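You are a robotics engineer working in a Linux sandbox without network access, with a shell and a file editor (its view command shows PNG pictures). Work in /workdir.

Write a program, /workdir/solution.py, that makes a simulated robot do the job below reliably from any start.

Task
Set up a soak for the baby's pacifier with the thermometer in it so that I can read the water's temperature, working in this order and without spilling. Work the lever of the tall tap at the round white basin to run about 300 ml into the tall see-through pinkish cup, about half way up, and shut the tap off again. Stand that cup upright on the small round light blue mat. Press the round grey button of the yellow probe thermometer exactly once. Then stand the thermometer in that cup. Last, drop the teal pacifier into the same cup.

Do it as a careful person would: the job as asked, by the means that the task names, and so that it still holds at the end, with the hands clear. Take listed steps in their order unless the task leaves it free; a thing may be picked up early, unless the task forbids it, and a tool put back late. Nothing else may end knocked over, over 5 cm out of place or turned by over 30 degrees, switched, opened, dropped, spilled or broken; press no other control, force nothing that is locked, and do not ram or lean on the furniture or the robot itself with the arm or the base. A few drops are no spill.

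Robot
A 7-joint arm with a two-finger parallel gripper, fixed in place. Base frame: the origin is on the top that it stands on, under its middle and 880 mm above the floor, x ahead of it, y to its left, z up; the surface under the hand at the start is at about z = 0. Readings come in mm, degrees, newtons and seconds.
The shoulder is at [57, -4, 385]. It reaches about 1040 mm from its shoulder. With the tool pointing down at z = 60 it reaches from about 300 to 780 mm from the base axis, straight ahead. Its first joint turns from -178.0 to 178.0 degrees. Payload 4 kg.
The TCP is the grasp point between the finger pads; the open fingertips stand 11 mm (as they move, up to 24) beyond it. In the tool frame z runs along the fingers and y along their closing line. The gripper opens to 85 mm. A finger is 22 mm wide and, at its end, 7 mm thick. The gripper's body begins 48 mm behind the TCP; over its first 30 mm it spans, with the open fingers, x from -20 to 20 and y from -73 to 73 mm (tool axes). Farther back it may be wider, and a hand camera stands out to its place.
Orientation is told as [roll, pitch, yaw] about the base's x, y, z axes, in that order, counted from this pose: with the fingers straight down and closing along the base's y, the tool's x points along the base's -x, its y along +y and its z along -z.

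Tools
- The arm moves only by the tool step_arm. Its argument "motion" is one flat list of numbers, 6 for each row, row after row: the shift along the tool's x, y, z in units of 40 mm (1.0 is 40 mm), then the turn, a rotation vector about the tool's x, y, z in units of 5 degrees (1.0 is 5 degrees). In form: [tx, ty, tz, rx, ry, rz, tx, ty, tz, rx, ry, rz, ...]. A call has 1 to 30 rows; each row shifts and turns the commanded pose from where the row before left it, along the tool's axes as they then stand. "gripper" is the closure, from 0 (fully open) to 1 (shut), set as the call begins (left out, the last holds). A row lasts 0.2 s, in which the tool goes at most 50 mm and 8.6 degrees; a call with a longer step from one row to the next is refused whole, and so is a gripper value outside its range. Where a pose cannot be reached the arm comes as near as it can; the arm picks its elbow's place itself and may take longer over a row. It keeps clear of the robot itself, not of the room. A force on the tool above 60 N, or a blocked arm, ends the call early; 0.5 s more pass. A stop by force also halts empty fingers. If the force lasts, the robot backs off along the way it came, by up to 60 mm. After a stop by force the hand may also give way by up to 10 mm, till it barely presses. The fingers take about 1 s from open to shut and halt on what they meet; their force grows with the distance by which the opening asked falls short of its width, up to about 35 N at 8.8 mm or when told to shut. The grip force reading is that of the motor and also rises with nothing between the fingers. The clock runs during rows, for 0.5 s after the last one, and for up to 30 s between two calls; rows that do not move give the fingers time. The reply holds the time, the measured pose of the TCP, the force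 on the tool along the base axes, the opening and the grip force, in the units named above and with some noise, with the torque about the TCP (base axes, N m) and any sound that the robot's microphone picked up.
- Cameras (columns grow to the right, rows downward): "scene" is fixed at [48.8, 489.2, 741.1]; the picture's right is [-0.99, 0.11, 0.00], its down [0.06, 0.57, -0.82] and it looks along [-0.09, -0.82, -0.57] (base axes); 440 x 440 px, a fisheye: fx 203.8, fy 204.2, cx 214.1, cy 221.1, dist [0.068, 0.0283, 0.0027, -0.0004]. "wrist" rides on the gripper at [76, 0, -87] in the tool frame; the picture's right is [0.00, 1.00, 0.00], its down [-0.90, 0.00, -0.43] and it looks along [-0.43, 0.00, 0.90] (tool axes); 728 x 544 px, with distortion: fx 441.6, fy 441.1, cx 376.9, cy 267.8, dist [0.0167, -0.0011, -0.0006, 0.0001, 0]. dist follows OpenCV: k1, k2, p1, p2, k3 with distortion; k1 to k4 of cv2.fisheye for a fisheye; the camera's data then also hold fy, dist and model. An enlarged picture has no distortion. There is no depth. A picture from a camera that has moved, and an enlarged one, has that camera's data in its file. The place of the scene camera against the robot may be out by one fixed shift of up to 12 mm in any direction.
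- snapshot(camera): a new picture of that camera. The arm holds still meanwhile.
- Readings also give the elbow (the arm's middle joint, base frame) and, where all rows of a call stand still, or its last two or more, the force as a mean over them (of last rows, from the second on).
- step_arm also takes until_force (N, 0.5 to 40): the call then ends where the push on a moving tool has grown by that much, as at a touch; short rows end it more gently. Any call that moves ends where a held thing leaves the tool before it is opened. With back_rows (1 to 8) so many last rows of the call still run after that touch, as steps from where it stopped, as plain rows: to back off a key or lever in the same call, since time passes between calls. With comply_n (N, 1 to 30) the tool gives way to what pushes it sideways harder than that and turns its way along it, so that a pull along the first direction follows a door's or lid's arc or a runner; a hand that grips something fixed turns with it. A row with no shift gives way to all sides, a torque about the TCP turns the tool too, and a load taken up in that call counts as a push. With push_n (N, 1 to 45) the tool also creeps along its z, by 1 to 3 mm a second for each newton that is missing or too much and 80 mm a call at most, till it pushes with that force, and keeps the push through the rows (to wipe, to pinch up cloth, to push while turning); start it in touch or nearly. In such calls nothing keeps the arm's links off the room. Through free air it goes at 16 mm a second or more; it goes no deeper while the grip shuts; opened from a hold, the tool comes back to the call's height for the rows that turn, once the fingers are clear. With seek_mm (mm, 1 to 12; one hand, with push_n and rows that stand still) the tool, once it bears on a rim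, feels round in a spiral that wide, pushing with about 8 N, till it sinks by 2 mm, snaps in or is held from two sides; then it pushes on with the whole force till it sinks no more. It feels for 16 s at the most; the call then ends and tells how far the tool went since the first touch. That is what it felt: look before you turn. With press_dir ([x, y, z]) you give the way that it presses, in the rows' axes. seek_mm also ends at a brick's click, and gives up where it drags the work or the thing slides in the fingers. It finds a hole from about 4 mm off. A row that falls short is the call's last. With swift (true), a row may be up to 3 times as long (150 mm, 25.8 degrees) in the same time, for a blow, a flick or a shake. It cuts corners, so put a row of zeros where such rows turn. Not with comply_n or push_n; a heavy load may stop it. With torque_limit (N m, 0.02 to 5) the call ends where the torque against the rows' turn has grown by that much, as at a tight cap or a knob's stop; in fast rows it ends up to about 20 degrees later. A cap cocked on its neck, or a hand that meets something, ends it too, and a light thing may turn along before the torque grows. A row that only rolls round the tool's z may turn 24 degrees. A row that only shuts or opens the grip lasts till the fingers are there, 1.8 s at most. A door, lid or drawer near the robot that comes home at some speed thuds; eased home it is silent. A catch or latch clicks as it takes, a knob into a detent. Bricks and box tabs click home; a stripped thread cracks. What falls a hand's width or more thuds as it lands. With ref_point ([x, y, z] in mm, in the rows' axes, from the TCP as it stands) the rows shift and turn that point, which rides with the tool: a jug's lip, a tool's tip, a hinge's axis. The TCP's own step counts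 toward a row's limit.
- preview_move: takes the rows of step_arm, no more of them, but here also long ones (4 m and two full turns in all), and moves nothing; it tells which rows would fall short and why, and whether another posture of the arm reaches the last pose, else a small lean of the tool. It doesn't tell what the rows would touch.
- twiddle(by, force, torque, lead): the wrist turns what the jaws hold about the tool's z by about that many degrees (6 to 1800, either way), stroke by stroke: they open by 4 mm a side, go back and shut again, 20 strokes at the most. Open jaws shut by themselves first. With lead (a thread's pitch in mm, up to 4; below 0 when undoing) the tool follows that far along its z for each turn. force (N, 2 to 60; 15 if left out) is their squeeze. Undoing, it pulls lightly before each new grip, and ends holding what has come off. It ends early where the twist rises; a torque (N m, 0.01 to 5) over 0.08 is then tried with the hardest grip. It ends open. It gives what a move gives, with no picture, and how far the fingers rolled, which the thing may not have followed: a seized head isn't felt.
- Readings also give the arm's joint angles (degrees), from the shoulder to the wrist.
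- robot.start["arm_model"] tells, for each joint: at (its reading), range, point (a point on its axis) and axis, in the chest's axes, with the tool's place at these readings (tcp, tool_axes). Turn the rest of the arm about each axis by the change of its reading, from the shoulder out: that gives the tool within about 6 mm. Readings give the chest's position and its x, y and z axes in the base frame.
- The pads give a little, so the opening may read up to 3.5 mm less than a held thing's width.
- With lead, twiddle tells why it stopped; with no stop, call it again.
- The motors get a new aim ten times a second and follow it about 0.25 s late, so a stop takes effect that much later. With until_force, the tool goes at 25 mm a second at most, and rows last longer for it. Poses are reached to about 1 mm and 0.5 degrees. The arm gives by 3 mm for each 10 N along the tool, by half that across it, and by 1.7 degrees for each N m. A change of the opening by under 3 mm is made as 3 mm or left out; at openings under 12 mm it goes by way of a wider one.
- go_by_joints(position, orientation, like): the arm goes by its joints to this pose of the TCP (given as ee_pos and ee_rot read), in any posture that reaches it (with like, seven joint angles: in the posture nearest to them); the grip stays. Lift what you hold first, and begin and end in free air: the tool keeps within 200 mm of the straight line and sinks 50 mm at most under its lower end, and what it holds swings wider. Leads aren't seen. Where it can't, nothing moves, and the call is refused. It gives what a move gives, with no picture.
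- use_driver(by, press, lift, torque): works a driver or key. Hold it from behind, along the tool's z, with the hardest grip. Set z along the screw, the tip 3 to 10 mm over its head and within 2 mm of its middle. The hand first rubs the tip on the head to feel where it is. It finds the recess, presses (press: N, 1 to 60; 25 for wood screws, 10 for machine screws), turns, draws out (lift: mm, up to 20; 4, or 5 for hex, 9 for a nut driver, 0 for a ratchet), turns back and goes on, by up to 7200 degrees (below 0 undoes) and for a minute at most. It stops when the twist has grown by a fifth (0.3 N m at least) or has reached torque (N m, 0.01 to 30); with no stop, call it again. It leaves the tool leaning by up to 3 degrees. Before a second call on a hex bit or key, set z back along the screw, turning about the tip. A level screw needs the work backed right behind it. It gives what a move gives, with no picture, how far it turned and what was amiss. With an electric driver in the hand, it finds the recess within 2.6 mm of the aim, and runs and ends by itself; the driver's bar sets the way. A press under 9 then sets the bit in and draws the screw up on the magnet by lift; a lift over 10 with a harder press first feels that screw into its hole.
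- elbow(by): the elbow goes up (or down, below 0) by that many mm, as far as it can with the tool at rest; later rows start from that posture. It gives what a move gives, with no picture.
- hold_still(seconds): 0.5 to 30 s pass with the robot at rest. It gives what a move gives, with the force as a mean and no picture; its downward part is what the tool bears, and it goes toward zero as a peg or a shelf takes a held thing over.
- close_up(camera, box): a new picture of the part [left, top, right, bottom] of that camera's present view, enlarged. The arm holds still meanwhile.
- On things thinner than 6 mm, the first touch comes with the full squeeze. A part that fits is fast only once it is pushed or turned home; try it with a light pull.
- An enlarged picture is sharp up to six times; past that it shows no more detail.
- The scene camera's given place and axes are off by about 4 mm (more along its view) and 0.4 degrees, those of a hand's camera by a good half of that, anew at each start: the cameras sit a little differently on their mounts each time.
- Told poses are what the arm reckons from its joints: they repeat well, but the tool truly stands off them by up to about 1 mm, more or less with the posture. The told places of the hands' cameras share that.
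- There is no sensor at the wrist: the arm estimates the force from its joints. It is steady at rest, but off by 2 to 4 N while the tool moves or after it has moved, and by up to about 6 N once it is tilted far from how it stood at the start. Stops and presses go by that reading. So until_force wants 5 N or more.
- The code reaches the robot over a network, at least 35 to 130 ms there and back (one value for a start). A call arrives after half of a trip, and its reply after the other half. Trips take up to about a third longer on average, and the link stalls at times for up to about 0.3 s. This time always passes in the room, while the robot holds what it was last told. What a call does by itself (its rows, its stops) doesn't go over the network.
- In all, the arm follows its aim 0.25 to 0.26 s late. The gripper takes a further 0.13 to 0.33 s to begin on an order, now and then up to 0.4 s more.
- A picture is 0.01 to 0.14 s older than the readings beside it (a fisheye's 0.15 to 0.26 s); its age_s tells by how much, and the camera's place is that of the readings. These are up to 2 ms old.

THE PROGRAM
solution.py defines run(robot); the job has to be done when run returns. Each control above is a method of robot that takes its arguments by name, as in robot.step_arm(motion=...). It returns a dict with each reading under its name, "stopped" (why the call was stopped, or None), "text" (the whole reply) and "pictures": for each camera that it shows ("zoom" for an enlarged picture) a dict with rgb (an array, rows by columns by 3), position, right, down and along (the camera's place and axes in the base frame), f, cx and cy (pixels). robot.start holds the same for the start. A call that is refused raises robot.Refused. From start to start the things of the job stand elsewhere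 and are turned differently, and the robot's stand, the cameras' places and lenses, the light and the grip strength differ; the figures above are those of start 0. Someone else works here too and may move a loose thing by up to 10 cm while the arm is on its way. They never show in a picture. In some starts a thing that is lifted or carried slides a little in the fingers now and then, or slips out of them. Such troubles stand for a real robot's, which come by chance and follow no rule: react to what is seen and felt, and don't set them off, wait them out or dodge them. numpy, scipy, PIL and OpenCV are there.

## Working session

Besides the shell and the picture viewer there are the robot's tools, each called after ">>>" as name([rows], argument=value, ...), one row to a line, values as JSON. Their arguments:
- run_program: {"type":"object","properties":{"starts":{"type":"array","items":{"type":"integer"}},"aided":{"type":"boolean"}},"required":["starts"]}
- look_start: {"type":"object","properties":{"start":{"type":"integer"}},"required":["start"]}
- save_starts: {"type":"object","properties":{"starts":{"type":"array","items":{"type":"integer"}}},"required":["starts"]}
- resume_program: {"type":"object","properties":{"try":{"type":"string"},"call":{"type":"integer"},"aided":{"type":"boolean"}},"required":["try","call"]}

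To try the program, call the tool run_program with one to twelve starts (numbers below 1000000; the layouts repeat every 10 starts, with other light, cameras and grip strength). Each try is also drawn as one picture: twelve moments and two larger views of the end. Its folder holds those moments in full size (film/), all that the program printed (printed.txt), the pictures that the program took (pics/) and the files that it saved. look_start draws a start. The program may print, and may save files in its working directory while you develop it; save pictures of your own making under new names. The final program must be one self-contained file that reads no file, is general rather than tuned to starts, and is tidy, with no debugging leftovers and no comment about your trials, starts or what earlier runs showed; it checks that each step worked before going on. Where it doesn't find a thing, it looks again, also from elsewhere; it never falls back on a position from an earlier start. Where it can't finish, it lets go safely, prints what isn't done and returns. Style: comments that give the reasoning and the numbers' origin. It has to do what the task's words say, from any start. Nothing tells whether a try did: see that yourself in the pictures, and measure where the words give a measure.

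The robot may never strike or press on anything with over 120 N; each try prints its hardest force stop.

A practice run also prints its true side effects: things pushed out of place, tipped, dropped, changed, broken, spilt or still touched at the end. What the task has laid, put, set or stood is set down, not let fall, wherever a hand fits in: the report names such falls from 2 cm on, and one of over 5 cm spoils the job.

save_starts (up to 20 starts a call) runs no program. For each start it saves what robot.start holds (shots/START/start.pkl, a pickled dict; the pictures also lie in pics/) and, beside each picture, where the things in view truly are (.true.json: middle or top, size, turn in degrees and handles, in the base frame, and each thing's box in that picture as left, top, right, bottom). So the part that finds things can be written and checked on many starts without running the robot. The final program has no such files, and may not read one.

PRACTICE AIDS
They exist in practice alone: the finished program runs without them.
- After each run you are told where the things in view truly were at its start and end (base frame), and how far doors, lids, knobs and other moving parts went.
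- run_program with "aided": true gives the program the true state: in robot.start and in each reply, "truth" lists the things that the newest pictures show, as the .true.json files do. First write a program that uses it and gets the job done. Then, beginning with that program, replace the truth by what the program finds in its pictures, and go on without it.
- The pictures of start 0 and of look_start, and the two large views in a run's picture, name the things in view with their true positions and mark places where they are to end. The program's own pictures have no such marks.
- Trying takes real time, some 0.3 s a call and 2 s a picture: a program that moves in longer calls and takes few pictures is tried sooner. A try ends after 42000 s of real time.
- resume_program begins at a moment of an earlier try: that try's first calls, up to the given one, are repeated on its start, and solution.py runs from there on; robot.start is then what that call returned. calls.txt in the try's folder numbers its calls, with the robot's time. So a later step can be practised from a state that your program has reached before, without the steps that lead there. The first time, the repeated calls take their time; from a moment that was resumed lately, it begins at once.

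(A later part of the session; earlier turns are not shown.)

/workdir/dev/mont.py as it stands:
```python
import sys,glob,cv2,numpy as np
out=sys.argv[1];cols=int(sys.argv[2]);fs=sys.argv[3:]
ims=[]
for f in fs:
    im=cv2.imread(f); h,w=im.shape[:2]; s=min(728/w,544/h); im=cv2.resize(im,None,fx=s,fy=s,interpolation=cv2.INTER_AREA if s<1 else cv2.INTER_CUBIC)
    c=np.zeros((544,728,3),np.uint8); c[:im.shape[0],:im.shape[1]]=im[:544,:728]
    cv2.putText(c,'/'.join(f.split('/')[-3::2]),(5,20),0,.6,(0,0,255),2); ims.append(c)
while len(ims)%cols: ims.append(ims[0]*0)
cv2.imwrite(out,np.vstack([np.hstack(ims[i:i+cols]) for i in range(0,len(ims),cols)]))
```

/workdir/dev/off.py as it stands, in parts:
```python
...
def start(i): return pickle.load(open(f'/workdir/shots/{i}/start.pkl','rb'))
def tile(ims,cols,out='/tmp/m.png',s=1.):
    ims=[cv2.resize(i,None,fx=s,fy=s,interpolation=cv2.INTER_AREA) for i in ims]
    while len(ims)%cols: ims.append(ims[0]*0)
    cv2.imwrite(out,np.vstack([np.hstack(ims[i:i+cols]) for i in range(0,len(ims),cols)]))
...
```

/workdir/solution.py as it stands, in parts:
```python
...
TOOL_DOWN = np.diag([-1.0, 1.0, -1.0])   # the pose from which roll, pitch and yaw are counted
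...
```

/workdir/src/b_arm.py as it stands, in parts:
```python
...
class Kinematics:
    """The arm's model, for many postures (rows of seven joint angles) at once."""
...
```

```bash
cd /workdir; cat dev/dbg.py dev/lg.sh dev/show.sh dev/off.py dev/plan.py; ls runs dev
```

```text
# ================= DEBUG (dev only) =================
import time as _time, traceback as _tb
_LOG = open("log.txt", "w")
_T0 = _time.time()
_STATE = {"t": 0.0, "truth": {}, "n": 0}
np.set_printoptions(precision=1, suppress=True, linewidth=200)
def _log(*a):
    print(f"[{_STATE['n']:3d} {_STATE['t']:6.1f}]", *a, file=_LOG, flush=True)

class _Proxy:
    def __init__(self, robot):
        self._r = robot; self.start = robot.start; self.Refused = robot.Refused
    def __getattr__(self, name):
        fn = getattr(self._r, name)
        def call(**kw):
            try:
                r = fn(**kw)
            except self._r.Refused as e:
                _log("  REFUSED", name, str(e)[:200]); raise
            _STATE["n"] += 1
            if "time_s" in r: _STATE["t"] = r["time_s"]
            if name != "snapshot":
                extra = [l for l in r["text"].splitlines() if l.startswith("heard")]
                opts = {k: v for k, v in kw.items() if k not in ("motion", "position", "orientation", "like")}
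                _log("  ", name[:4], len(kw.get("motion", [])) // 6 or "", opts or "", "p", np.array(r["ee_pos"]), "w", r["width"], "F", np.array(r["ft_force"]),
                     ("q " + str(np.round(r["joint angles"]).astype(int))) if name == "go_by_joints" else "", r["stopped"] or "", *extra)
            else:
                _log("   snap")
                if r.get("truth"): _STATE["truth"] = r["truth"]
            return r
        return call

def _fmt(v):
    if isinstance(v, Sighting): return f"S({np.array(v.place)}, {v.score:.2f}, {v.angle:.1f})"
    if isinstance(v, Basin): return f"Basin({v.origin[:2]}, {v.azimuth:.1f})"
    if isinstance(v, np.ndarray): return str(v) if v.size <= 9 and v.ndim == 1 else f"arr{v.shape}" + (str(np.median(v, axis=0)) if v.ndim == 2 and len(v) > 3 else "")
    if isinstance(v, (tuple, list)): return "(" + ", ".join(_fmt(x) for x in v[:4]) + (", ..." if len(v) > 4 else "") + ")"
    if isinstance(v, (float, np.floating)): return f"{v:.2f}"
    if isinstance(v, (str, int, bool, np.integer, np.bool_)) or v is None: return str(v)
    return type(v).__name__

def _wrap(fn, name, enter=False, skip=0):
    def inner(*a, **k):
        if enter: _log(">", name, _fmt(a[skip:]))
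        t = _time.process_time()
        try:
            r = fn(*a, **k)
        except Failed as e:
            _log("<", name, "FAILED", e); raise
        if r is not None or not enter: _log("<", name, _fmt(r), f"cpu {_time.process_time()-t:.1f}" if _time.process_time()-t > 2 else "")
        return r
    return inner

for _n in ("find_drain", "find_mat_under", "find_basin", "fit_basin", "find_lever", "camera_shift", "water_level", "display_is_lit", "fit_held_thermometer", "coloured_points"):
    globals()[_n] = _wrap(globals()[_n], _n)
for _n in list(THINGS):
    THINGS[_n] = THINGS[_n]._replace(find=_wrap(THINGS[_n].find, "find_" + _n))
for _n, _f in list(vars(Job).items()):
    if callable(_f) and _n not in ("__init__", "note", "spot", "in_basin", "has_hold", "check_hold", "back_out", "coloured_in_cup", "look_closely"):
        setattr(Job, _n, _wrap(_f, _n, True, 1))
_reach = Arm.reach
def _reach2(self, ways, costs, purpose, gap=3.0, **check):
    t = _time.process_time()
    try:
        n = _reach(self, ways, costs, purpose, gap, **check)
    except Failed as e:
        _log("< reach FAILED", e); raise
    _log("< reach", purpose, "way", n, "of", len(ways), "cost", round(float(costs[n]), 1), "gap", np.round(self.gaps(self.joints[None], **check)), f"cpu {_time.process_time()-t:.1f}")
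    return n
Arm.reach = _reach2
_run = run
def run(robot):
    try:
        _run(_Proxy(robot))
    except Exception:
        _log(_tb.format_exc()); raise
    finally:
        _log("real", round(_time.time() - _T0))
#!/bin/bash
# usage: lg.sh run from to
awk -v a=$2 -v b=$3 '{n=substr($0,2,3)+0; if(n>=a && n<=b) print}' /workdir/runs/*$1/log.txt | sed -e 's/stopped in row \([0-9]*\): the force on the tool changed.*lies on[^h]*.*/TOUCH r\1/' -e "s/{'gripper': \(...\)[0-9]*}/g\1/" -e 's/  */ /g' | cut -c1-170
#!/bin/bash
r=$1; shift
python /workdir/dev/mont.py /tmp/m.png ${COLS:-2} $(python /workdir/dev/pic.py $r "$@")
import glob,os,pickle,json,time,sys
for _f in sorted(glob.glob('/workdir/src/[a-x]_*.py')): exec(compile(open(_f).read(),_f,'exec'))
np.set_printoptions(precision=1,suppress=True,linewidth=160)
class FakeArm:
    camera_shift=np.zeros(3)
    def __init__(s,d,w=85.):
        C=np.column_stack([d['right'],d['down'],d['along']])
        CAMR=np.array([[0,1,0],[-.9021,0,-.4316],[-.4316,0,.9021]]).T
        s.axes=C@CAMR.T; s.position=np.array(d['position'])-s.axes@CAMERA_AT; s.opening=w
def mk(d,w=85.):
    v=View(d,FakeArm(d,w)); v.rgb=d['rgb']; return v
def loadv(f,w=85.):
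    d=json.load(open(f[:-4]+'.json')); d['rgb']=cv2.imread(f)[...,::-1].copy(); return mk(d,w)
def start(i): return pickle.load(open(f'/workdir/shots/{i}/start.pkl','rb'))
def tile(ims,cols,out='/tmp/m.png',s=1.):
    ims=[cv2.resize(i,None,fx=s,fy=s,interpolation=cv2.INTER_AREA) for i in ims]
    while len(ims)%cols: ims.append(ims[0]*0)
    cv2.imwrite(out,np.vstack([np.hstack(ims[i:i+cols]) for i in range(0,len(ims),cols)]))
def g8(x,lo,hi): return cv2.cvtColor(np.uint8(np.clip(np.nan_to_num((x-lo)/(hi-lo)),0,1)*255),cv2.COLOR_GRAY2BGR)
def dots(im,uv,col=(0,0,255),r=1):
    for p in np.reshape(uv,(-1,2)):
        if np.all(np.abs(p)<5000): cv2.circle(im,(int(round(p[0]*16)),int(round(p[1]*16))),int(r*16),col,-1,cv2.LINE_AA,4)
LAY={0:(0,0),1:(0,100),2:(-45,0),3:(45,50),4:(0,0),5:(45,0),6:(0,100),7:(45,0),8:(0,100),9:(0,0)}
def true_basin(i):
    a,s=LAY[i%10]; p=turn(UP,a)@[900-s,-230,0]; return Basin(p[0],p[1],a)
class FR:
    Refused=RuntimeError
    def __init__(s,i): s.start=start(i)
class A0: camera_shift=np.zeros(3)
CAL=[True]
def data(run):
    i,pics=pickle.load(open(glob.glob(f'/workdir/runs/{run}/data.pkl')[0],'rb')); out={}
    for tag,d,p,ax,w,truth in pics:
        d['rgb']=cv2.imdecode(d['rgb'],1); a=A0(); a.position,a.axes,a.opening=p,ax,w
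        
        v=View(d,a); v.arm=a; v.rgb=d['rgb']; v.truth={t['name']:t for t in truth or []}; out.setdefault(tag,[]).append(v)
    if CAL[0]:
        vs=out['survey']+out['basin']+out['scanB'][:1]; sh=camera_shift(vs,vs[-1].arm)[0]
        for v in sum(out.values(),[]): v.eye=v.eye+v.arm.axes@sh
    return i,out
def bgr(v): return v.rgb[...,::-1].copy()
RUNS=['014_start%d'%k for k in (10,1,2,3,14,5,6,17,8,9)]
TT=pickle.load(open('/workdir/dev/T.pkl','rb'))
def crop(v,im,P,half,out=240):
    u,w=v.project(np.array(P,float)); h=half*441/np.linalg.norm(v.eye-P)
    M=np.array([[out/2/h,0,out/2-u*out/2/h],[0,out/2/h,out/2-w*out/2/h]]); return cv2.warpAffine(im,M,(out,out),flags=cv2.INTER_CUBIC)
sys.path.insert(0,'/workdir/dev'); from pic import pics
import re
def runview(run,call):
    d=glob.glob(f'/workdir/runs/*{run}')[0]; w=85.; sh=np.zeros(3)
    for l in open(d+'/log.txt'):
        if not l.startswith('[') or int(l[1:4])>call: continue
        m=re.search(r' w ([\d.]+) F',l)
        if m: w=float(m.group(1))
        m=re.search(r'camera_shift \(\[(.*?)\]',l)
        if m: sh=np.array(m.group(1).split(),float)
    f=pics(run)[call]; j=json.load(open(f[:-4]+'.json')); j['rgb']=cv2.imread(f)[...,::-1].copy()
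    a=FakeArm(j,w); a.camera_shift=sh; v=View(j,a); v.arm=a
    v.rgb=cv2.undistort(j['rgb'],v.lens,np.array(j['dist'])); return v
def runlog(run): return open(glob.glob(f'/workdir/runs/*{run}/log.txt')[0]).read().splitlines()
def runroom(run):
    L=runlog(run); end=[int(l[1:4]) for l in L if '> fill_cup' in l][0]
    m=[re.search(r'Basin\(\[(.*?)\], (.*?)\)',l) for l in L if 'fit_basin' in l][-1]
    b=Basin(*map(float,m.group(1).split()),float(m.group(2)))
    cs=[c for c in pics(run) if c<=end][-15:]
    room=Room(); room.set_basin(b); V=[runview(run,c) for c in cs]
    for k in range(3):
        vs=V[5*k:5*k+5]; room.add_edges(edge_points([vs[i] for i in (0,1,3,2,4)]))
    room.floor=0; return room,V
def topmap(room,extra=(),s=1.3):
    im=np.full((int(800*s),int(1000*s),3),255,np.uint8)
    def px(P): L=room.basin.from_base(P); return np.c_[(L[:,0]+800)*s,(400-L[:,1])*s]
    for p,u in zip(room.edges,px(room.edges)):
        c=cv2.applyColorMap(np.uint8([[min(p[2],250)]]),cv2.COLORMAP_JET)[0,0]; cv2.circle(im,(int(u[0]),int(u[1])),3,[int(x) for x in c],-1)
    dots(im,px(room.basin.to_base(BASIN_R*ROUND)),(0,0,0),1)
    for P in extra: dots(im,px(np.array(P)),(255,0,255),1.5)
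    return im
exec(open('/workdir/dev/off.py').read())
E=pickle.load(open('/workdir/dev/E.pkl','rb'))
for i in E:
    if len(sys.argv)>1 and str(i) not in sys.argv[1:]: continue
    job=Job(FR(i)); room,arm=job.room,job.arm; b=true_basin(i); room.set_basin(b); room.floor=0
    for e in E[i][0]: room.add_edges(e)
    S=dict(zip(('thermometer','pacifier','cup','mat'),(Sighting(*s) for s in E[i][1:])))
    for n in S: job.note(n,S[n])
    out=[]
    def best(tag,wc,here=False,**ck):
        ways,costs=wc; t=time.time()
        qi=(np.tile(arm.joints,(len(ways),1)),np.arange(len(ways))) if here else arm.postures_for(ways,arm.shortlist(ways,costs,**ck))
        R=arm.rank(*qi,ways,costs,**ck)
        if not R: out.append(tag+' NONE'); return None
        k,q=R[0]; P,_=arm.trace(q[None],[ways[k]]); g=arm.gaps(P[0],**ck).min()
        e=arm.free_air_near(q,**ck); ro=None if here else arm.route(e); e is q or out.append('via %s g%.0f'%(b.axes.T@np.diff(arm.model.forward(np.array([q,e]))[0],axis=0)[0].round(),arm.gaps(e[None])[0]))
        out.append('%s n%d #%d c%.0f g%.0f r%s t%.0f'%(tag,len(set(r[0] for r in R)),k,costs[k],g,'-' if here else ro and len(ro),time.time()-t)); arm.joints=e; arm.end=P[0,-1]; tag=='paci' and out.append(str(P[0,-1].round())); return ways[k]
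    w=best('cup',ways_to_cup(S['cup']),opening=38,ignore=('cup',))
    sp=at_height(b.to_base(SPOUT),12); job.note('cup',Sighting(sp,1))
    best('lever',ways_to_lever(Sighting(b.to_base(LEVER_PIVOT),1),b),opening=42,ignore=('lever',))
    best('cupB',ways_to_cup(job.seen['cup']),opening=38,ignore=('cup',))
    foot=S['mat'].place; job.note('cup',Sighting(foot,1))
    best('cupM',ways_to_cup(job.seen['cup']),opening=38,ignore=('cup',))
    best('button',ways_to_button(S['thermometer']),opening=52,ignore=('thermometer','counter'))
    w=best('thermo',ways_to_thermometer(S['thermometer']),opening=52,ignore=('thermometer','counter'))
    if w:
        p,ax=w[-1]; th=S['thermometer']; held=ax.T@(th.place-p),ax.T@turn(UP,th.angle); room.forget('thermometer')
        w=best('into',ways_into_cup(foot,held),opening=52,load=NO_LOAD)
        if w: p,ax=w[2]; pts=p+(held[0]+THERMOMETER_POINTS@held[1].T)@ax.T; room.set('thermometer',pts); away=azimuth_of(foot-pts.mean(0))
    w=best('paci',ways_to_pacifier(S['pacifier'],13),opening=32,ignore=('pacifier','counter'))
    if w:
        p,ax=w[-1]; th=S['pacifier']; held=ax.T@(th.place-p),ax.T@turn(UP,th.angle); room.forget('pacifier')
        best('drop',ways_to_drop(foot,away,held),opening=32,load=NO_LOAD)
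    print(i,' | '.join(out))
dev:
E.pkl
S.pkl
T.pkl
dbg.py
e1.py
e2.py
edges.py
l1.py
l10.py
l11.py
l2.py
l3.py
l4.py
l5.py
l6.py
l7.py
l8.py
l9.py
lg.sh
lib0.py
mk2.py
mont.py
off.py
pic.py
plan.py
plan2.py
show.sh
t10.py
t11.py
t12.py
t13.py
t14.py
t15.py
t16.py
t17.py
t18.py
t19.py
t2.py
t20.py
t3.py
t4.py
t5.py
t6.py
t7.py
t8.py
t9.py

runs:
002_start3
003_start0
004_start0
005_start0
006_start0
007_start0
008_start0
009_start0
010_start0
011_start0
012_start0
013_start1
013_start13
014_start1
014_start10
014_start14
014_start17
014_start2
014_start3
014_start5
014_start6
014_start8
014_start9
015_start0
016_start0
017_start0
018_start101
018_start102
018_start103
018_start104
018_start105
019_start110
019_start112
019_start113
019_start114
019_start116
019_start117
019_start118
019_start119
```

```bash
cd /workdir; grep -n "fill_cup\|cup_on_mat\|FAILED" runs/019_start112/log.txt | head -30; dev/lg.sh 112 55 140 | head -150
```

```text
93:[ 40   76.8] > fill_cup ()
204:[ 91  206.2] > cup_on_mat ()
232:[103  230.9] < move_cup FAILED the arm did not get to [ 462. -821.  164.] (out of reach)
233:[103  230.9] < cup_on_mat FAILED the arm did not get to [ 462. -821.  164.] (out of reach)
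237:[104  232.0] < carry_cup FAILED the arm has no clear way to carry the cup
238:[104  232.0] < recover FAILED the arm has no clear way to carry the cup
242:[105  233.5] < carry_cup FAILED the arm has no clear way to carry the cup
243:[105  233.5] < recover FAILED the arm has no clear way to carry the cup
247:[106  234.9] < carry_cup FAILED the arm has no clear way to carry the cup
248:[106  234.9] < recover FAILED the arm has no clear way to carry the cup
252:[107  236.3] < carry_cup FAILED the arm has no clear way to carry the cup
253:[107  236.3] < recover FAILED the arm has no clear way to carry the cup
[ 55 126.9] step 4 p [ 465.5 -825.1 213.5] w 37.4 F [-0.6 0.8 -2.2] 
[ 55 126.9] > locate (cup)
[ 56 129.6] go_b p [ 570.9 -750.6 383.4] w 37.4 F [-0.4 0.2 0.8] q [-50 58 13 37 -6 35 5] 
[ 57 134.2] go_b p [ 331. -655.7 221.3] w 37.4 F [-0.3 0.9 -0.6] q [-71 50 -1 109 9 -41 -3] 
[ 58 136.0] step 2 g0.0 p [ 331. -655.8 221.3] w 85.3 F [-0.4 0.8 -0.5] 
[ 58 136.0] < reach look at [ 426. -845. 74.] way 0 of 90 cost 0.0 gap [60.] cpu 0.4
[ 59 136.0] snap
[ 59 136.0] < find_cup S([ 428.3 -851.2 12. ], 0.74, 0.0) 
[ 59 136.0] < locate S([ 428.3 -851.2 12. ], 0.74, 0.0) 
[ 59 136.0] < cup_under_spout [ 428.3 -851.2 12. ] cpu 3.1
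[ 59 136.0] > water_in_cup ()
[ 59 136.0] < water_level (2.32, 0.15) 
[ 59 136.0] < water_in_cup 0.00 
[ 59 136.0] > work_lever (8.33)
[ 60 138.2] step 2 g0.5 p [ 331. -655.8 221.3] w 42.5 F [-0.3 0.9 -0.5] 
[ 61 141.2] go_b p [ 240.9 -862.3 250.6] w 42.5 F [-1.9 1.2 0. ] q [-92 63 -21 68 12 -9 10] 
[ 61 141.2] < reach the lever way 0 of 12 cost 0.0 gap [60.] cpu 0.2
[ 61 141.2] > see_lever (4.50)
[ 62 141.2] snap
[ 62 141.2] < find_lever S([ 273.1 -950.6 135. ], 0.87, 0.3) 
[ 62 141.2] < see_lever S([ 273.1 -950.6 135. ], 0.87, 0.3) 
[ 63 142.3] step 1 p [ 239.6 -862.8 251. ] w 42.5 F [0.1 1.6 0.3] 
[ 64 146.8] step 19 {'until_force': 10} p [ 267.8 -938.1 208.3] w 42.5 F [-0.8 0. 1.3] 
[ 65 149.1] step 2 g0.9 p [ 267.9 -937.6 207.7] w 11.9 F [-1.8 4.3 1.5] 
[ 66 150.3] step 3 p [ 278.1 -927.1 204.9] w 11.9 F [-4. 1.9 -1. ] 
[ 67 158.1] hold {'seconds': 7.033333333333334} p [ 278.2 -927.2 205. ] w 11.9 F [-3.5 2.1 -1. ] 
[ 68 159.5] step 4 p [ 266.5 -939.3 208.6] w 11.9 F [-1.9 7.5 -0.5] 
[ 69 161.6] step 2 g0.5 p [ 266.6 -939.2 208.5] w 42.5 F [ 0. -0.4 0.5] 
[ 70 163.0] step 4 p [ 238.1 -864.5 250.4] w 42.5 F [-2.4 -1.4 0.3] 
[ 70 163.0] > see_lever (1.81)
[ 71 163.0] snap
[ 71 163.0] < find_lever S([ 273.4 -950.2 135. ], 0.85, -0.0) 
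[ 71 163.0] < see_lever S([ 273.4 -950.2 135. ], 0.85, -0.0) 
[ 71 163.0] > make_sure_tap_is_shut ()
[ 71 163.0] > cup_under_spout ()
[ 71 163.0] > locate (cup)
[ 72 166.1] go_b p [ 332.5 -660.9 221.3] w 42.5 F [-0.3 0.3 -0.4] q [-72 50 -2 108 10 -40 -3] 
[ 73 167.9] step 2 g0.0 p [ 332.5 -661.2 221.3] w 85.3 F [-0.4 0.3 -0.3] 
[ 73 167.9] < reach look at [ 428. -851. 74.] way 0 of 90 cost 0.0 gap [60.] cpu 0.3
[ 74 167.9] snap
[ 74 167.9] < find_cup S([ 427.4 -851.2 12. ], 0.76, 0.0) 
[ 74 167.9] < locate S([ 427.4 -851.2 12. ], 0.76, 0.0) 
[ 74 167.9] < cup_under_spout [ 427.4 -851.2 12. ] 
[ 74 167.9] > water_in_cup ()
[ 74 167.9] < water_level (35.00, 0.78) 
[ 74 167.9] < water_in_cup 133.29 
[ 74 167.9] > work_lever (10.42)
[ 75 170.1] step 2 g0.5 p [ 332.5 -661.2 221.3] w 42.1 F [-0.4 0.3 -0.2] 
[ 76 173.4] go_b p [ 243.2 -852.8 300.7] w 42.1 F [0.4 1. 0.9] q [-103 64 -41 64 6 4 35] 
[ 77 174.9] step 4 p [ 224.9 -870. 250.9] w 42.1 F [-0.8 2.2 0.5] 
[ 77 174.9] < reach the lever way 3 of 12 cost 3.3 gap [35.] cpu 0.3
[ 77 174.9] > see_lever (4.50)
[ 78 174.9] snap
[ 78 174.9] < find_lever S([ 272.4 -951.3 135. ], 0.75, -0.7) 
[ 78 174.9] < see_lever S([ 272.4 -951.3 135. ], 0.75, -0.7) 
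[ 79 176.0] step 1 p [ 224. -871.6 251. ] w 42.1 F [-1.3 0.6 -0.8] 
[ 80 180.4] step 19 {'until_force': 10} p [ 264.5 -939.7 209.3] w 42.1 F [-0.5 1.1 0.5] 
[ 81 182.8] step 2 g0.9 p [ 265.3 -939.3 208.5] w 11.9 F [2.2 1.6 2.1] 
[ 82 184.1] step 3 p [ 276. -928.5 206.5] w 11.5 F [2.7 2.1 0.2] 
[ 83 193.8] hold {'seconds': 9.123424675417509} p [ 276.2 -928.3 206.4] w 11.9 F [3. 1.9 0.2] 
[ 84 195.3] step 4 p [ 264.6 -939.7 208.9] w 11.9 F [2.7 9. 3.2] 
[ 85 197.8] step 2 g0.5 p [ 264.7 -939.6 208.8] w 42.5 F [-2.1 1. 2.3] 
[ 86 199.4] step 4 p [ 220.6 -874.6 251.4] w 42.5 F [-3. 0. 0.5] 
[ 86 199.4] > see_lever (0.78)
[ 87 199.4] snap
[ 87 199.4] < find_lever S([ 272.8 -950.9 135. ], 0.71, -3.9) 
[ 87 199.4] < see_lever S([ 272.8 -950.9 135. ], 0.71, -3.9) 
[ 88 201.0] step 4 p [ 243.6 -852.5 300.4] w 42.5 F [-2.1 0.3 0.5] 
[ 88 201.0] > make_sure_tap_is_shut ()
[ 88 201.0] > cup_under_spout ()
[ 88 201.0] > locate (cup)
[ 89 204.3] go_b p [ 332.1 -660.9 221.3] w 42.5 F [-1.3 0.7 -0.1] q [-71 50 -1 108 9 -40 -2] 
[ 90 206.2] step 2 g0.0 p [ 332.1 -661.1 221.4] w 85.3 F [-1.3 0.7 -0.1] 
[ 90 206.2] < reach look at [ 427. -851. 74.] way 0 of 90 cost 0.0 gap [60.] cpu 0.3
[ 91 206.2] snap
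[ 91 206.2] < find_cup S([ 427.8 -850.7 12. ], 0.75, 0.0) 
[ 91 206.2] < locate S([ 427.8 -850.7 12. ], 0.75, 0.0) 
[ 91 206.2] < cup_under_spout [ 427.8 -850.7 12. ] 
[ 91 206.2] > water_in_cup ()
[ 91 206.2] < water_level (66.19, 0.87) 
[ 91 206.2] < water_in_cup 286.73 
[ 91 206.2] > cup_on_mat ()
[ 91 206.2] > locate (mat)
[ 92 209.5] go_b p [ 274. -481.4 209.3] w 85.3 F [-1.2 -0.4 -0.9] q [-76 31 -9 121 0 -4 9] 
[ 92 209.5] < reach look at [ 325. -571. 4.] way 0 of 90 cost 0.0 gap [60.] cpu 0.3
[ 93 209.5] snap
[ 93 209.5] < find_mat S([ 324.7 -570.7 4. ], 0.78, 0.0) 
[ 93 209.5] < locate S([ 324.7 -570.7 4. ], 0.78, 0.0) 
[ 93 209.5] > move_cup ([ 324.7 -570.7 4. ])
[ 93 209.5] > take (cup, function, 38)
[ 93 209.5] > come_over (cup, function, 38)
[ 93 209.5] > locate (cup)
[ 94 212.8] go_b p [ 332.7 -660.9 221. ] w 85.3 F [-2. 1.4 0.8] q [-72 50 -2 108 9 -40 -2] 
[ 94 212.8] < reach look at [ 428. -851. 74.] way 0 of 90 cost 0.0 gap [60.] cpu 0.4
[ 95 212.8] snap
[ 95 212.8] < find_cup S([ 427.6 -850.8 12. ], 0.73, 0.0) 
[ 95 212.8] < locate S([ 427.6 -850.8 12. ], 0.73, 0.0) 
[ 96 215.0] step 2 g0.5 p [ 332.5 -660.8 221.2] w 38.2 F [-2. 1.3 0.8] 
[ 97 220.8] go_b p [ 505.1 -780.2 264.3] w 38.2 F [-2. -0.4 0.1] q [-61 69 -3 26 1 46 11] 
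[ 98 222.6] step 6 p [ 461.9 -823. 213.5] w 38.2 F [0.4 0.2 1.6] 
[ 98 222.6] < reach the cup way 1 of 11 cost 1.5 gap [19.] cpu 0.6
[ 99 222.6] snap
[ 99 222.6] < find_cup S([ 427.4 -849. 12. ], 0.68, 0.0) 
[100 223.8] step 1 p [ 461.8 -822.2 214.4] w 38.2 F [-1.9 0.1 1. ] 
[100 223.8] < come_over (([ 462.1 -821.1 214. ], arr(3, 3)), ([ 462.1 -821.1 139. ], arr(3, 3))) 
[101 227.6] step 16 {'until_force': 8} p [ 462. -820.8 138.2] w 38.2 F [0.3 0.7 2.3] 
[102 229.5] step 2 g1.0 p [ 461.9 -821. 138.8] w 7.9 F [-2.1 0.2 3.1] 
[102 229.5] < take ([-79.8 31.4 103.4], arr(3, 3)) 
[103 230.9] step 4 p [ 459.9 -815.8 142.3] w 7.6 F [-0.7 0.4 -2.7] 
[103 230.9] < move_cup FAILED the arm did not get to [ 462. -821. 164.] (out of reach)
[103 230.9] < cup_on_mat FAILED the arm did not get to [ 462. -821. 164.] (out of reach)
[103 230.9] > recover ()
[104 232.0] step 2 g1.0 p [ 460. -816.8 144.9] w 7.6 F [-0.9 1. -1.4] 
[104 232.0] > carry_cup ([ 427.4 -849. 12. ])
[104 232.0] < carry_cup FAILED the arm has no clear way to carry the cup
[104 232.0] < recover FAILED the arm has no clear way to carry the cup
[104 232.0] > recover ()
[105 233.5] step 2 g1.0 p [ 460.3 -816.7 145. ] w 7.6 F [-1. 0.9 -1.9] 
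[105 233.5] > carry_cup ([ 427.4 -849. 12. ])
[105 233.5] < carry_cup FAILED the arm has no clear way to carry the cup
[105 233.5] < recover FAILED the arm has no clear way to carry the cup
[105 233.5] > recover ()
[106 234.9] step 2 g1.0 p [ 460.3 -816.8 145.3] w 7.6 F [-1. 1. -1.8] 
[106 234.9] > carry_cup ([ 427.4 -849. 12. ])
[106 234.9] < carry_cup FAILED the arm has no clear way to carry the cup
[106 234.9] < recover FAILED the arm has no clear way to carry the cup
[106 234.9] > recover ()
[107 236.3] step 2 g1.0 p [ 460.4 -816.7 145.8] w 7.6 F [-0.9 0.9 -1.8] 
[107 236.3] > carry_cup ([ 427.4 -849. 12. ])
[107 236.3] < carry_cup FAILED the arm has no clear way to carry the cup
[107 236.3] < recover FAILED the arm has no clear way to carry the cup
[107 236.3] real 990
```

```bash
cd /workdir; ls runs/019_start112; sed -n 95,110p runs/019_start112/calls.txt | cut -c1-400; python - <<'E'
exec(open('dev/off.py').read())
s=start(2); print(s['arm_model'])
k=Kinematics(s)
print(k.points, k.tcp, np.linalg.norm(k.points[5]-k.tcp))
E
```

```text
calls.txt
film
film.png
log.txt
pics
printed.txt
solution.py
95 213.0 s snapshot
96 215.0 s step_arm
97 220.8 s go_by_joints
98 222.6 s step_arm
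99 222.7 s snapshot
100 223.8 s step_arm
101 227.6 s step_arm
102 229.5 s step_arm
103 230.9 s step_arm
104 232.0 s step_arm
105 233.5 s step_arm
106 234.9 s step_arm
107 236.3 s step_arm
{'at': [-65.63, 16.86, 3.69, 80.99, -1.08, 82.18, -110.69], 'range': [[-175.0, 175.0], [-126.0, 126.0], [-175.0, 175.0], [2.0, 145.0], [-175.0, 175.0], [-117.0, 117.0], [-175.0, 175.0]], 'point': [[60.0, 0.0, -128.3], [55.1, -2.2, 0.0], [74.5, -60.4, 201.4], [105.6, -113.7, 402.6], [184.5, -304.7, 374.1], [221.8, -402.8, 359.7], [222.0, -402.7, 192.3]], 'axis': [[0.0, 0.0, 1.0], [0.9109, 0.4127, 0.0], [-0.1197, 0.2642, -0.957], [0.9344, 0.3557, -0.0187], [-0.3501, 0.9268, 0.136], [0.9355, 0.3533, 0.0001], [-0.0001, 0.0, 1.0]], 'slides': [False, False, False, False, False, False, False], 'tcp': [222.0, -402.7, 50.2], 'tool_axes': [[-1.0, 0.0, -0.0001], [0.0, 1.0, 0.0], [0.0001, 0.0, -1.0]]}
[[  59.8    0.1  256.6]
 [  54.9   -2.1  384.9]
 [  74.3  -60.3  586.3]
 [ 105.4 -113.6  787.5]
 [ 184.4 -304.6  759. ]
 [ 221.7 -402.7  744.6]
 [ 221.9 -402.6  577.2]] [ 221.9 -402.6  435.1] 309.5000807754369
```

```bash
cd /workdir; dev/lg.sh 114 45 140 | grep -v "snap\|find_cup\|locate" | head -90
```

```text
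[ 45 96.7] step 1 p [812.8 93.4 203.2] w 38.0 F [ 2. -0.5 -2.6] 
[ 45 96.7] < come_over (([812.8 94.1 202. ], arr(3, 3)), ([812.8 94.1 127. ], arr(3, 3))) 
[ 46 100.5] step 16 {'until_force': 8} p [812.1 94.1 126.8] w 38.0 F [ 1. 0. -2.4] 
[ 47 102.4] step 2 g1.0 p [812. 94.1 127.2] w 8.9 F [ 1.3 -0.6 -2.4] 
[ 47 102.4] < take ([-79.9 31.4 104. ], arr(3, 3)) 
[ 48 103.8] step 4 p [811.7 93.8 152.1] w 8.9 F [ 1.6 -0.6 -4.2] 
[ 48 103.8] > carry_cup ([ 902. -303.7 12. ], False)
[ 49 107.9] step 9 p [811.5 94.7 287.3] w 8.9 F [-0.3 -1.2 -2.3] 
[ 50 111.6] step 16 p [ 806.5 -160.9 287.1] w 8.9 F [ 1.1 0.5 -2.3] 
[ 51 114.8] step 12 p [ 907. -259.2 163.9] w 8.9 F [ 0.9 -0.7 -2. ] 
[ 51 114.8] > set_down (([ 907.1 -259.5 139. ], arr(3, 3)))
[ 52 117.8] step 12 {'until_force': 6} p [ 907.6 -258.5 139.2] w 8.9 F [ 0.1 -1. -1.4] TOUCH r12
[ 52 117.8] > release ((([ 907.1 -259.5 214. ], arr(3, 3))))
[ 53 119.4] step 2 g0.5 p [ 907.6 -258.6 139.2] w 38.0 F [ 0.1 -1. -2.2] 
[ 54 120.7] step 4 p [ 906.8 -259.9 214.6] w 38.0 F [ 0.5 0.3 -1.3] 
[ 55 124.0] go_b p [ 844.4 -178.8 217.2] w 38.0 F [ 1.2 -0.2 -2.1] q [-17 54 -6 81 -8 -7 10] 
[ 56 126.7] go_b p [ 700.4 -236.1 221.6] w 38.0 F [ 0.2 0.7 -1.7] q [-22 48 0 114 3 -45 -1] 
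[ 57 128.4] step 2 g0.0 p [ 700.6 -236. 221.6] w 85.1 F [ 0.2 0.8 -1.7] 
[ 57 128.4] < reach look at [ 902. -304. 74.] way 0 of 90 cost 0.0 gap [60.] cpu 0.3
[ 58 128.4] < cup_under_spout [ 908. -305.5 12. ] cpu 3.3
[ 58 128.4] > water_in_cup ()
[ 58 128.4] < water_level (25.48, 0.13) 
[ 58 128.4] < water_in_cup 0.00 
[ 58 128.4] > work_lever (8.33)
[ 59 130.5] step 2 g0.5 p [ 700.6 -236. 221.6] w 41.9 F [ 0.2 0.8 -1.7] 
[ 60 133.1] go_b p [ 782.6 -446.8 250. ] w 41.9 F [-1.5 0.4 -0.9] q [-42 58 -12 76 18 -15 -4] 
[ 60 133.1] < reach the lever way 0 of 12 cost 0.0 gap [60.] cpu 0.1
[ 60 133.1] > see_lever (4.50)
[ 61 133.1] < find_lever S([ 868.3 -481.8 135. ], 0.94, -0.3) 
[ 61 133.1] < see_lever S([ 868.3 -481.8 135. ], 0.94, -0.3) 
[ 62 134.0] step 1 p [ 783.4 -444.9 252.4] w 41.9 F [-0.8 -2. -0.5] 
[ 63 138.4] step 19 {'until_force': 10} p [ 854.6 -476.2 208.1] w 41.9 F [-1.4 -0.8 -1.1] 
[ 64 140.5] step 2 g0.9 p [ 854.2 -476. 208. ] w 11.6 F [-0.9 2.1 -1.1] 
[ 65 141.6] step 3 p [ 853.9 -461.2 205.8] w 11.6 F [ 1.4 1.3 -2.3] 
[ 66 149.2] hold {'seconds': 7.033333333333334} p [ 854. -461. 205.8] w 11.6 F [ 1.1 1.4 -2.3] 
[ 67 150.6] step 4 p [ 854.2 -477.5 208.9] w 11.6 F [-2.5 7.7 -0.1] 
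[ 68 152.6] step 2 g0.5 p [ 854.2 -477.4 208.7] w 42.2 F [-1. 1.5 0.2] 
[ 69 153.9] step 4 p [ 782.4 -447.7 249.9] w 42.2 F [-0.6 -2. -0.4] 
[ 69 153.9] > see_lever (1.24)
[ 70 153.9] < find_lever S([ 868.3 -481.7 135. ], 0.96, 0.3) 
[ 70 153.9] < see_lever S([ 868.3 -481.7 135. ], 0.96, 0.3) 
[ 70 153.9] > make_sure_tap_is_shut ()
[ 70 153.9] > cup_under_spout ()
[ 71 156.7] go_b p [ 706.6 -237.7 221.4] w 42.2 F [ 1.8 -0.4 -1.4] q [-22 49 0 113 3 -44 -1] 
[ 72 158.3] step 2 g0.0 p [ 706.3 -237.6 221.3] w 84.8 F [ 0.9 -0.4 -1. ] 
[ 72 158.3] < reach look at [ 908. -306. 74.] way 0 of 90 cost 0.0 gap [60.] cpu 0.2
[ 73 158.3] < cup_under_spout [ 907.7 -304.8 12. ] 
[ 73 158.3] > water_in_cup ()
[ 73 158.3] < water_level (32.51, 0.81) 
[ 73 158.3] < water_in_cup 122.07 
[ 73 158.3] > work_lever (12.15)
[ 74 160.3] step 2 g0.5 p [ 706.3 -237.6 221.2] w 41.9 F [ 1. -0.3 -1.2] 
[ 75 162.8] go_b p [ 783.2 -445.5 250.8] w 41.9 F [ 0.2 1.3 -1.1] q [-41 58 -12 76 17 -15 -3] 
[ 75 162.8] < reach the lever way 0 of 12 cost 0.0 gap [60.] cpu 0.2
[ 75 162.8] > see_lever (4.50)
[ 76 162.8] < find_lever S([ 868.3 -481.7 135. ], 0.94, -0.2) 
[ 76 162.8] < see_lever S([ 868.3 -481.7 135. ], 0.94, -0.2) 
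[ 77 163.8] step 1 p [ 782.3 -444.4 250.6] w 41.9 F [-0.2 0.8 -1. ] 
[ 78 168.2] step 19 {'until_force': 10} p [ 856.3 -476.5 208.3] w 41.9 F [ 0.3 -0.9 0. ] 
[ 79 170.3] step 2 g0.9 p [ 855.6 -476.7 208.5] w 11.6 F [-2.8 2.8 -0.4] 
[ 80 171.7] step 3 p [ 855.4 -461.3 206.6] w 11.6 F [-2.6 0.6 1.6] 
[ 81 183.1] hold {'seconds': 10.847531963586551} p [ 855.4 -460.9 206.4] w 11.6 F [-1.8 1.3 3. ] 
[ 82 184.5] step 4 p [ 855.8 -478. 209.2] w 11.9 F [-2.4 5.5 4.6] 
[ 83 186.9] step 2 g0.5 p [ 855.9 -478. 209.2] w 42.2 F [-0.2 -0.9 -1. ] 
[ 84 188.2] step 4 p [ 782.6 -447.4 249.9] w 42.2 F [ 0.8 0.5 -1.8] 
[ 84 188.2] > see_lever (1.32)
[ 85 188.2] < find_lever S([ 868.3 -481.6 135. ], 0.95, 0.3) 
[ 85 188.2] < see_lever S([ 868.3 -481.6 135. ], 0.95, 0.3) 
[ 85 188.2] > make_sure_tap_is_shut ()
[ 85 188.2] > cup_under_spout ()
[ 86 191.1] go_b p [ 705.8 -237.4 221.5] w 42.2 F [ 0.6 0.4 -2.2] q [-22 49 0 113 3 -44 -1] 
[ 87 192.8] step 2 g0.0 p [ 705.7 -237.3 221.4] w 85.1 F [ 0.5 0.4 -2.1] 
[ 87 192.8] < reach look at [ 908. -305. 74.] way 0 of 90 cost 0.0 gap [60.] cpu 0.2
[ 88 192.8] < cup_under_spout [ 907.4 -304.8 12. ] 
[ 88 192.8] > water_in_cup ()
[ 88 192.8] < water_level (70.59, 0.89) 
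[ 88 192.8] < water_in_cup 310.33 
[ 88 192.8] > cup_on_mat ()
[ 89 196.9] go_b p [460.7 35.4 225.6] w 85.1 F [ 2.3 -0.4 -1.7] q [ 5 18 0 131 0 10 0] 
[ 89 196.9] < reach look at [518. 40. 4.] way 6 of 90 cost 8.0 gap [60.] cpu 0.2
[ 90 196.9] < find_mat S([518.2 40.9 4. ], 0.72, 0.0) 
[ 90 196.9] > move_cup ([518.2 40.9 4. ])
[ 90 196.9] > take (cup, function, 38)
[ 90 196.9] > come_over (cup, function, 38)
[ 91 201.0] go_b p [ 706. -237. 221.1] w 85.1 F [-0.5 0.7 -1.6] q [-21 49 0 113 3 -44 -1] 
[ 91 201.0] < reach look at [ 907. -305. 74.] way 0 of 90 cost 0.0 gap [60.] cpu 0.4
[ 93 203.0] step 2 g0.5 p [ 705.9 -237.1 220.8] w 38.3 F [-0.5 0.6 -1.5] 
[ 94 208.8] go_b p [ 921.3 -203.4 264.4] w 38.3 F [-0.2 -1.9 -3.5] q [ -9 67 6 31 7 46 -10] 
[ 95 211.3] step 6 p [ 921.9 -262.9 214.3] w 38.3 F [ 2.7 -0.4 -1.3] 
[ 95 211.3] < reach the cup way 0 of 11 cost 0.0 gap [23.] cpu 0.5
```

```bash
cd /workdir; dev/lg.sh 114 95 140 | grep -v "snap\|locate" | head -70; echo; grep -A12 "cup_on_mat ()" runs/019_start117/log.txt | head -3;  dev/lg.sh 117 94 125 | grep -v "snap\|locate" | head -50
```

```text
[ 95 211.3] step 6 p [ 921.9 -262.9 214.3] w 38.3 F [ 2.7 -0.4 -1.3] 
[ 95 211.3] < reach the cup way 0 of 11 cost 0.0 gap [23.] cpu 0.5
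[ 96 211.3] < find_cup S([ 906.7 -302.2 12. ], 0.67, 0.0) 
[ 97 213.1] step 1 p [ 920.8 -260.1 213.1] w 38.3 F [ 1.1 1.4 -2.3] 
[ 97 213.1] < come_over (([ 920.8 -260. 214. ], arr(3, 3)), ([ 920.8 -260. 139. ], arr(3, 3))) 
[ 98 216.6] step 15 {'until_force': 8} p [ 921.3 -260.5 139.3] w 38.3 F [-0.6 -0.4 -0.8] 
[ 99 218.4] step 2 g1.0 p [ 921.1 -260.8 139.5] w 7.3 F [-1. -0.8 -0.2] 
[ 99 218.4] < take ([-81.3 31. 103. ], arr(3, 3)) 
[100 219.8] step 4 p [ 917.5 -258.6 150.5] w 6.9 F [-0.3 1.8 -6. ] 
[100 219.8] < move_cup FAILED the arm did not get to [ 921. -261. 164.] (out of reach)
[100 219.8] < cup_on_mat FAILED the arm did not get to [ 921. -261. 164.] (out of reach)
[100 219.8] > recover ()
[101 220.9] step 2 g1.0 p [ 921. -259.8 164.1] w 6.9 F [-0.2 0.5 -4.4] 
[101 220.9] > carry_cup ([ 906.7 -302.2 12. ])
[102 222.0] step 1 p [ 920.6 -259.8 163.4] w 6.9 F [-0.3 0.3 -4.4] 
[102 222.0] > set_down (([ 920.8 -260. 139. ], arr(3, 3)))
[103 224.9] step 12 {'until_force': 6} p [ 922.3 -260.8 139.6] w 6.9 F [ 1.1 -0.9 -1.4] TOUCH r12
[103 224.9] > release ((([ 920.8 -260. 214. ], arr(3, 3))))
[104 226.3] step 2 g0.5 p [ 921.6 -260. 139.6] w 37.6 F [ 0. 0. -2.9] 
[105 227.7] step 4 p [ 920.4 -260. 214.3] w 37.6 F [0.6 0.6 0.3] 
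[105 227.7] > make_sure_tap_is_shut ()
[105 227.7] > cup_on_mat ()
[106 233.2] go_b p [460.4 36.5 225.9] w 37.6 F [ 4. -0.7 -1.9] q [ 4 18 -1 131 4 11 -5] 
[107 235.2] step 2 g0.0 p [460.2 36.5 224.9] w 85.1 F [ 2.7 0.3 -1.7] 
[107 235.2] < reach look at [518. 41. 4.] way 6 of 90 cost 8.0 gap [60.] cpu 0.3
[108 235.2] < find_mat S([518.3 41.1 4. ], 0.72, 0.0) 
[108 235.2] > move_cup ([518.3 41.1 4. ])
[108 235.2] > take (cup, function, 38)
[108 235.2] > come_over (cup, function, 38)
[109 239.5] go_b p [ 705. -234.9 220.8] w 85.1 F [-1.7 1.1 -1.2] q [-22 49 0 114 4 -44 -1] 
[109 239.5] < reach look at [ 907. -302. 74.] way 0 of 90 cost 0.0 gap [60.] cpu 0.4
[110 239.5] < find_cup S([ 913.7 -304.9 12. ], 0.75, 0.0) 
[111 241.5] step 2 g0.5 p [ 704.9 -235.3 221.4] w 37.6 F [-1.3 1.2 -1.7] 
[112 247.4] go_b p [ 928.2 -202.7 263.5] w 37.6 F [ 0. 0.1 -1.6] q [ -9 68 6 28 7 46 -10] 
[113 249.2] step 6 p [ 926.9 -262.4 215.2] w 37.6 F [-0.2 1.3 -1.6] 
[113 249.2] < reach the cup way 0 of 11 cost 0.0 gap [26.] cpu 0.5
[114 249.2] < find_cup S([ 914.2 -303.9 12. ], 0.68, 0.0) 
[115 250.2] step 1 p [ 928. -261.9 213.7] w 37.6 F [-0.2 -1.8 -2.1] 
[115 250.2] < come_over (([ 928.2 -261.7 214. ], arr(3, 3)), ([ 928.2 -261.7 139. ], arr(3, 3))) 
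[116 253.8] step 15 {'until_force': 8} p [ 927.8 -262.1 138.6] w 37.6 F [ 0.3 1.1 -1.1] 
[117 255.6] step 2 g1.0 p [ 928.3 -262.3 139.4] w 8.2 F [-0.4 -0.7 -1.5] 
[117 255.6] < take ([-80.1 31.4 103.7], arr(3, 3)) 
[118 256.9] step 4 p [ 923.6 -261.1 144. ] w 7.6 F [ 0.2 1.2 -5.1] 
[118 256.9] < move_cup FAILED the arm did not get to [ 928. -262. 164.] (out of reach)
[118 256.9] < cup_on_mat FAILED the arm did not get to [ 928. -262. 164.] (out of reach)
[118 256.9] > recover ()
[119 257.9] step 2 g1.0 p [ 923.6 -261.2 144.2] w 7.6 F [ 0.1 1.3 -5.1] 
[119 257.9] > carry_cup ([ 914.2 -303.9 12. ])
[119 257.9] < carry_cup FAILED the arm has no clear way to carry the cup
[119 257.9] < recover FAILED the arm has no clear way to carry the cup
[119 257.9] > recover ()
[120 259.3] step 2 g1.0 p [ 923.6 -261. 144.6] w 7.6 F [ 0.1 1.4 -5.3] 
[120 259.3] > carry_cup ([ 914.2 -303.9 12. ])
[120 259.3] < carry_cup FAILED the arm has no clear way to carry the cup
[120 259.3] < recover FAILED the arm has no clear way to carry the cup
[120 259.3] > recover ()
[121 260.6] step 2 g1.0 p [ 923.7 -261. 144.9] w 7.6 F [ 0. 1.4 -5.2] 
[121 260.6] > carry_cup ([ 914.2 -303.9 12. ])
[121 260.6] < carry_cup FAILED the arm has no clear way to carry the cup
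[121 260.6] < recover FAILED the arm has no clear way to carry the cup
[121 260.6] real 1073

[105  235.1] > cup_on_mat ()
[105  235.1] > locate (mat)
[106  238.8]    go_b   p [512.9 290.6 208.8] w 85.1 F [ 0.9 -1.6  2.1] q [ 37  31   4 120  -4  -3   0] 
[ 94 206.3] step 1 p [865.3 238. 251.8] w 41.6 F [0. 0. 0.6] 
[ 95 210.8] step 19 {'until_force': 10} p [937.3 265.9 207.7] w 41.6 F [-0.3 -0.9 1.6] 
[ 96 213.1] step 2 g0.9 p [936.5 267.2 208.2] w 12.2 F [-3.3 0.4 0.6] 
[ 97 214.4] step 3 p [926.1 277.6 205.5] w 12.2 F [-4.2 -1.9 0.5] 
[ 98 224.6] hold {'seconds': 9.627440373387994} p [926.1 277.8 205.5] w 12.2 F [-4.1 -1.7 0.8] 
[ 99 226.1] step 4 p [937.9 265.8 208.7] w 12.2 F [-6.1 1.9 2.7] 
[100 228.6] step 2 g0.5 p [937.9 265.8 208.7] w 42.2 F [-0.4 0.4 0.7] 
[101 230.2] step 4 p [867. 236.3 250.3] w 42.2 F [ 0.7 -1.8 -2.1] 
[101 230.2] > see_lever (2.42)
[102 230.2] < find_lever S([952. 272.4 135. ], 0.95, 0.2) 
[102 230.2] < see_lever S([952. 272.4 135. ], 0.95, 0.2) 
[102 230.2] > make_sure_tap_is_shut ()
[102 230.2] > cup_under_spout ()
[103 233.3] go_b p [662.8 329. 220.9] w 42.2 F [ 0.3 -1.1 2. ] q [ 30 49 0 114 -5 -45 2] 
[104 235.1] step 2 g0.0 p [663.2 328.7 221.2] w 85.1 F [ 0.3 -1. 2. ] 
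[104 235.1] < reach look at [853. 424. 74.] way 0 of 90 cost 0.0 gap [60.] cpu 0.4
[105 235.1] < find_cup S([853.7 423.1 12. ], 0.79, 0.0) 
[105 235.1] < cup_under_spout [853.7 423.1 12. ] 
[105 235.1] > water_in_cup ()
[105 235.1] < water_level (68.41, 0.89) 
[105 235.1] < water_in_cup 298.57 
[105 235.1] > cup_on_mat ()
[106 238.8] go_b p [512.9 290.6 208.8] w 85.1 F [ 0.9 -1.6 2.1] q [ 37 31 4 120 -4 -3 0] 
[106 238.8] < reach look at [603. 341. 4.] way 0 of 90 cost 0.0 gap [60.] cpu 0.4
[107 238.8] < find_mat S([602.2 341.1 4. ], 0.85, 0.0) 
[107 238.8] > move_cup ([602.2 341.1 4. ])
[107 238.8] > take (cup, function, 38)
[107 238.8] > come_over (cup, function, 38)
[108 242.3] go_b p [662.6 328.6 221.1] w 85.1 F [-2.1 -1. 0.8] q [ 31 48 1 114 -4 -44 0] 
[108 242.3] < reach look at [854. 423. 74.] way 0 of 90 cost 0.0 gap [58.] cpu 0.3
[109 242.3] < find_cup S([853.7 423.1 12. ], 0.79, 0.0) 
[110 244.6] step 2 g0.5 p [663.2 328.9 221. ] w 38.4 F [-0.7 -3.2 1.6] 
[111 250.5] go_b p [791.4 505.5 264.3] w 38.4 F [0.4 0.1 1.9] q [ 40 69 8 27 7 48 -14] 
[112 252.5] step 6 p [834.3 462.7 213. ] w 38.4 F [-0.8 -0.3 2.7] 
[112 252.5] < reach the cup way 0 of 11 cost 0.0 gap [22.] cpu 0.3
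[113 252.5] < find_cup S([853.3 424.8 12. ], 0.71, 0.0) 
[114 253.7] step 1 p [833.1 464.9 214.9] w 38.4 F [-0.5 0.2 0.6] 
[114 253.7] < come_over (([833.5 464.6 214. ], arr(3, 3)), ([833.5 464.6 139. ], arr(3, 3))) 
[115 257.6] step 16 {'until_force': 8} p [833.6 463.9 139.2] w 38.4 F [-0.7 -1.3 4.4] 
[116 259.4] step 2 g1.0 p [833.1 464.5 140.1] w 8.0 F [-0.9 0.6 4.9] 
[116 259.4] < take ([-80.4 32. 104.4], arr(3, 3)) 
[117 260.8] step 4 p [831.3 463. 155.5] w 8.0 F [ 0.5 -0.2 -3.1] 
[117 260.8] > carry_cup ([602.2 341.1 4. ], True)
[117 260.8] < carry_cup FAILED the arm has no clear way to carry the cup
[117 260.8] < move_cup FAILED the arm has no clear way to carry the cup
[117 260.8] < cup_on_mat FAILED the arm has no clear way to carry the cup
[117 260.8] > recover ()
[118 264.5] step 2 g1.0 p [833. 463.7 164. ] w 8.0 F [-0.8 -1.3 -2.1] 
[118 264.5] > carry_cup ([853.3 424.8 12. ])
[119 265.6] step 1 p [833.2 464.8 164.3] w 8.0 F [-0.7 -1.4 -0.6] 
```

```bash
cd /workdir; cp solution.py /tmp/sol_keep.py; cat src/[a-e]_*.py > solution.py; cat >> solution.py <<'E'

def run(robot):
    def ax(r): return Rotation.from_euler("xyz", r["ee_rot"], degrees=True).as_matrix() @ TOOL_DOWN
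    def show(tag, r):
        print(tag, r.get("time_s"), r.get("ee_pos"), r.get("ee_rot"), r.get("joint angles"), r.get("ft_force"), r.get("ft_torque"), r.get("width"), r.get("stopped"))
        print("   TEXT", " | ".join(l for l in r["text"].splitlines() if not l.split(":")[0] in ("time_s","ee_pos","ee_rot","ft_force","ft_torque","width","grasp_force","joint angles","elbow","chest position","chest axes"))[:600])
    r = robot.start; show("start", r)
    A = ax(r)
    def rows(d, n): return np.tile(np.r_[A.T @ np.array(d) / 40 / n, 0, 0, 0], n).tolist()
    print("preview", robot.preview_move(motion=rows([0,0,25],4))["text"][:600])
    show("lift", robot.step_arm(motion=rows([0,0,25],4)))
    show("hold", robot.hold_still(seconds=2))
    show("zero", robot.step_arm(motion=[0.0]*12))
    print("preview", robot.preview_move(motion=rows([0,0,25],4))["text"][:600])
    show("lift2", robot.step_arm(motion=rows([0,0,25],8)))
    show("hold", robot.hold_still(seconds=2))
    show("in", robot.step_arm(motion=rows([-10,18,10],8)))
    show("hold", robot.hold_still(seconds=2))
E
```

```text
(no output)
```

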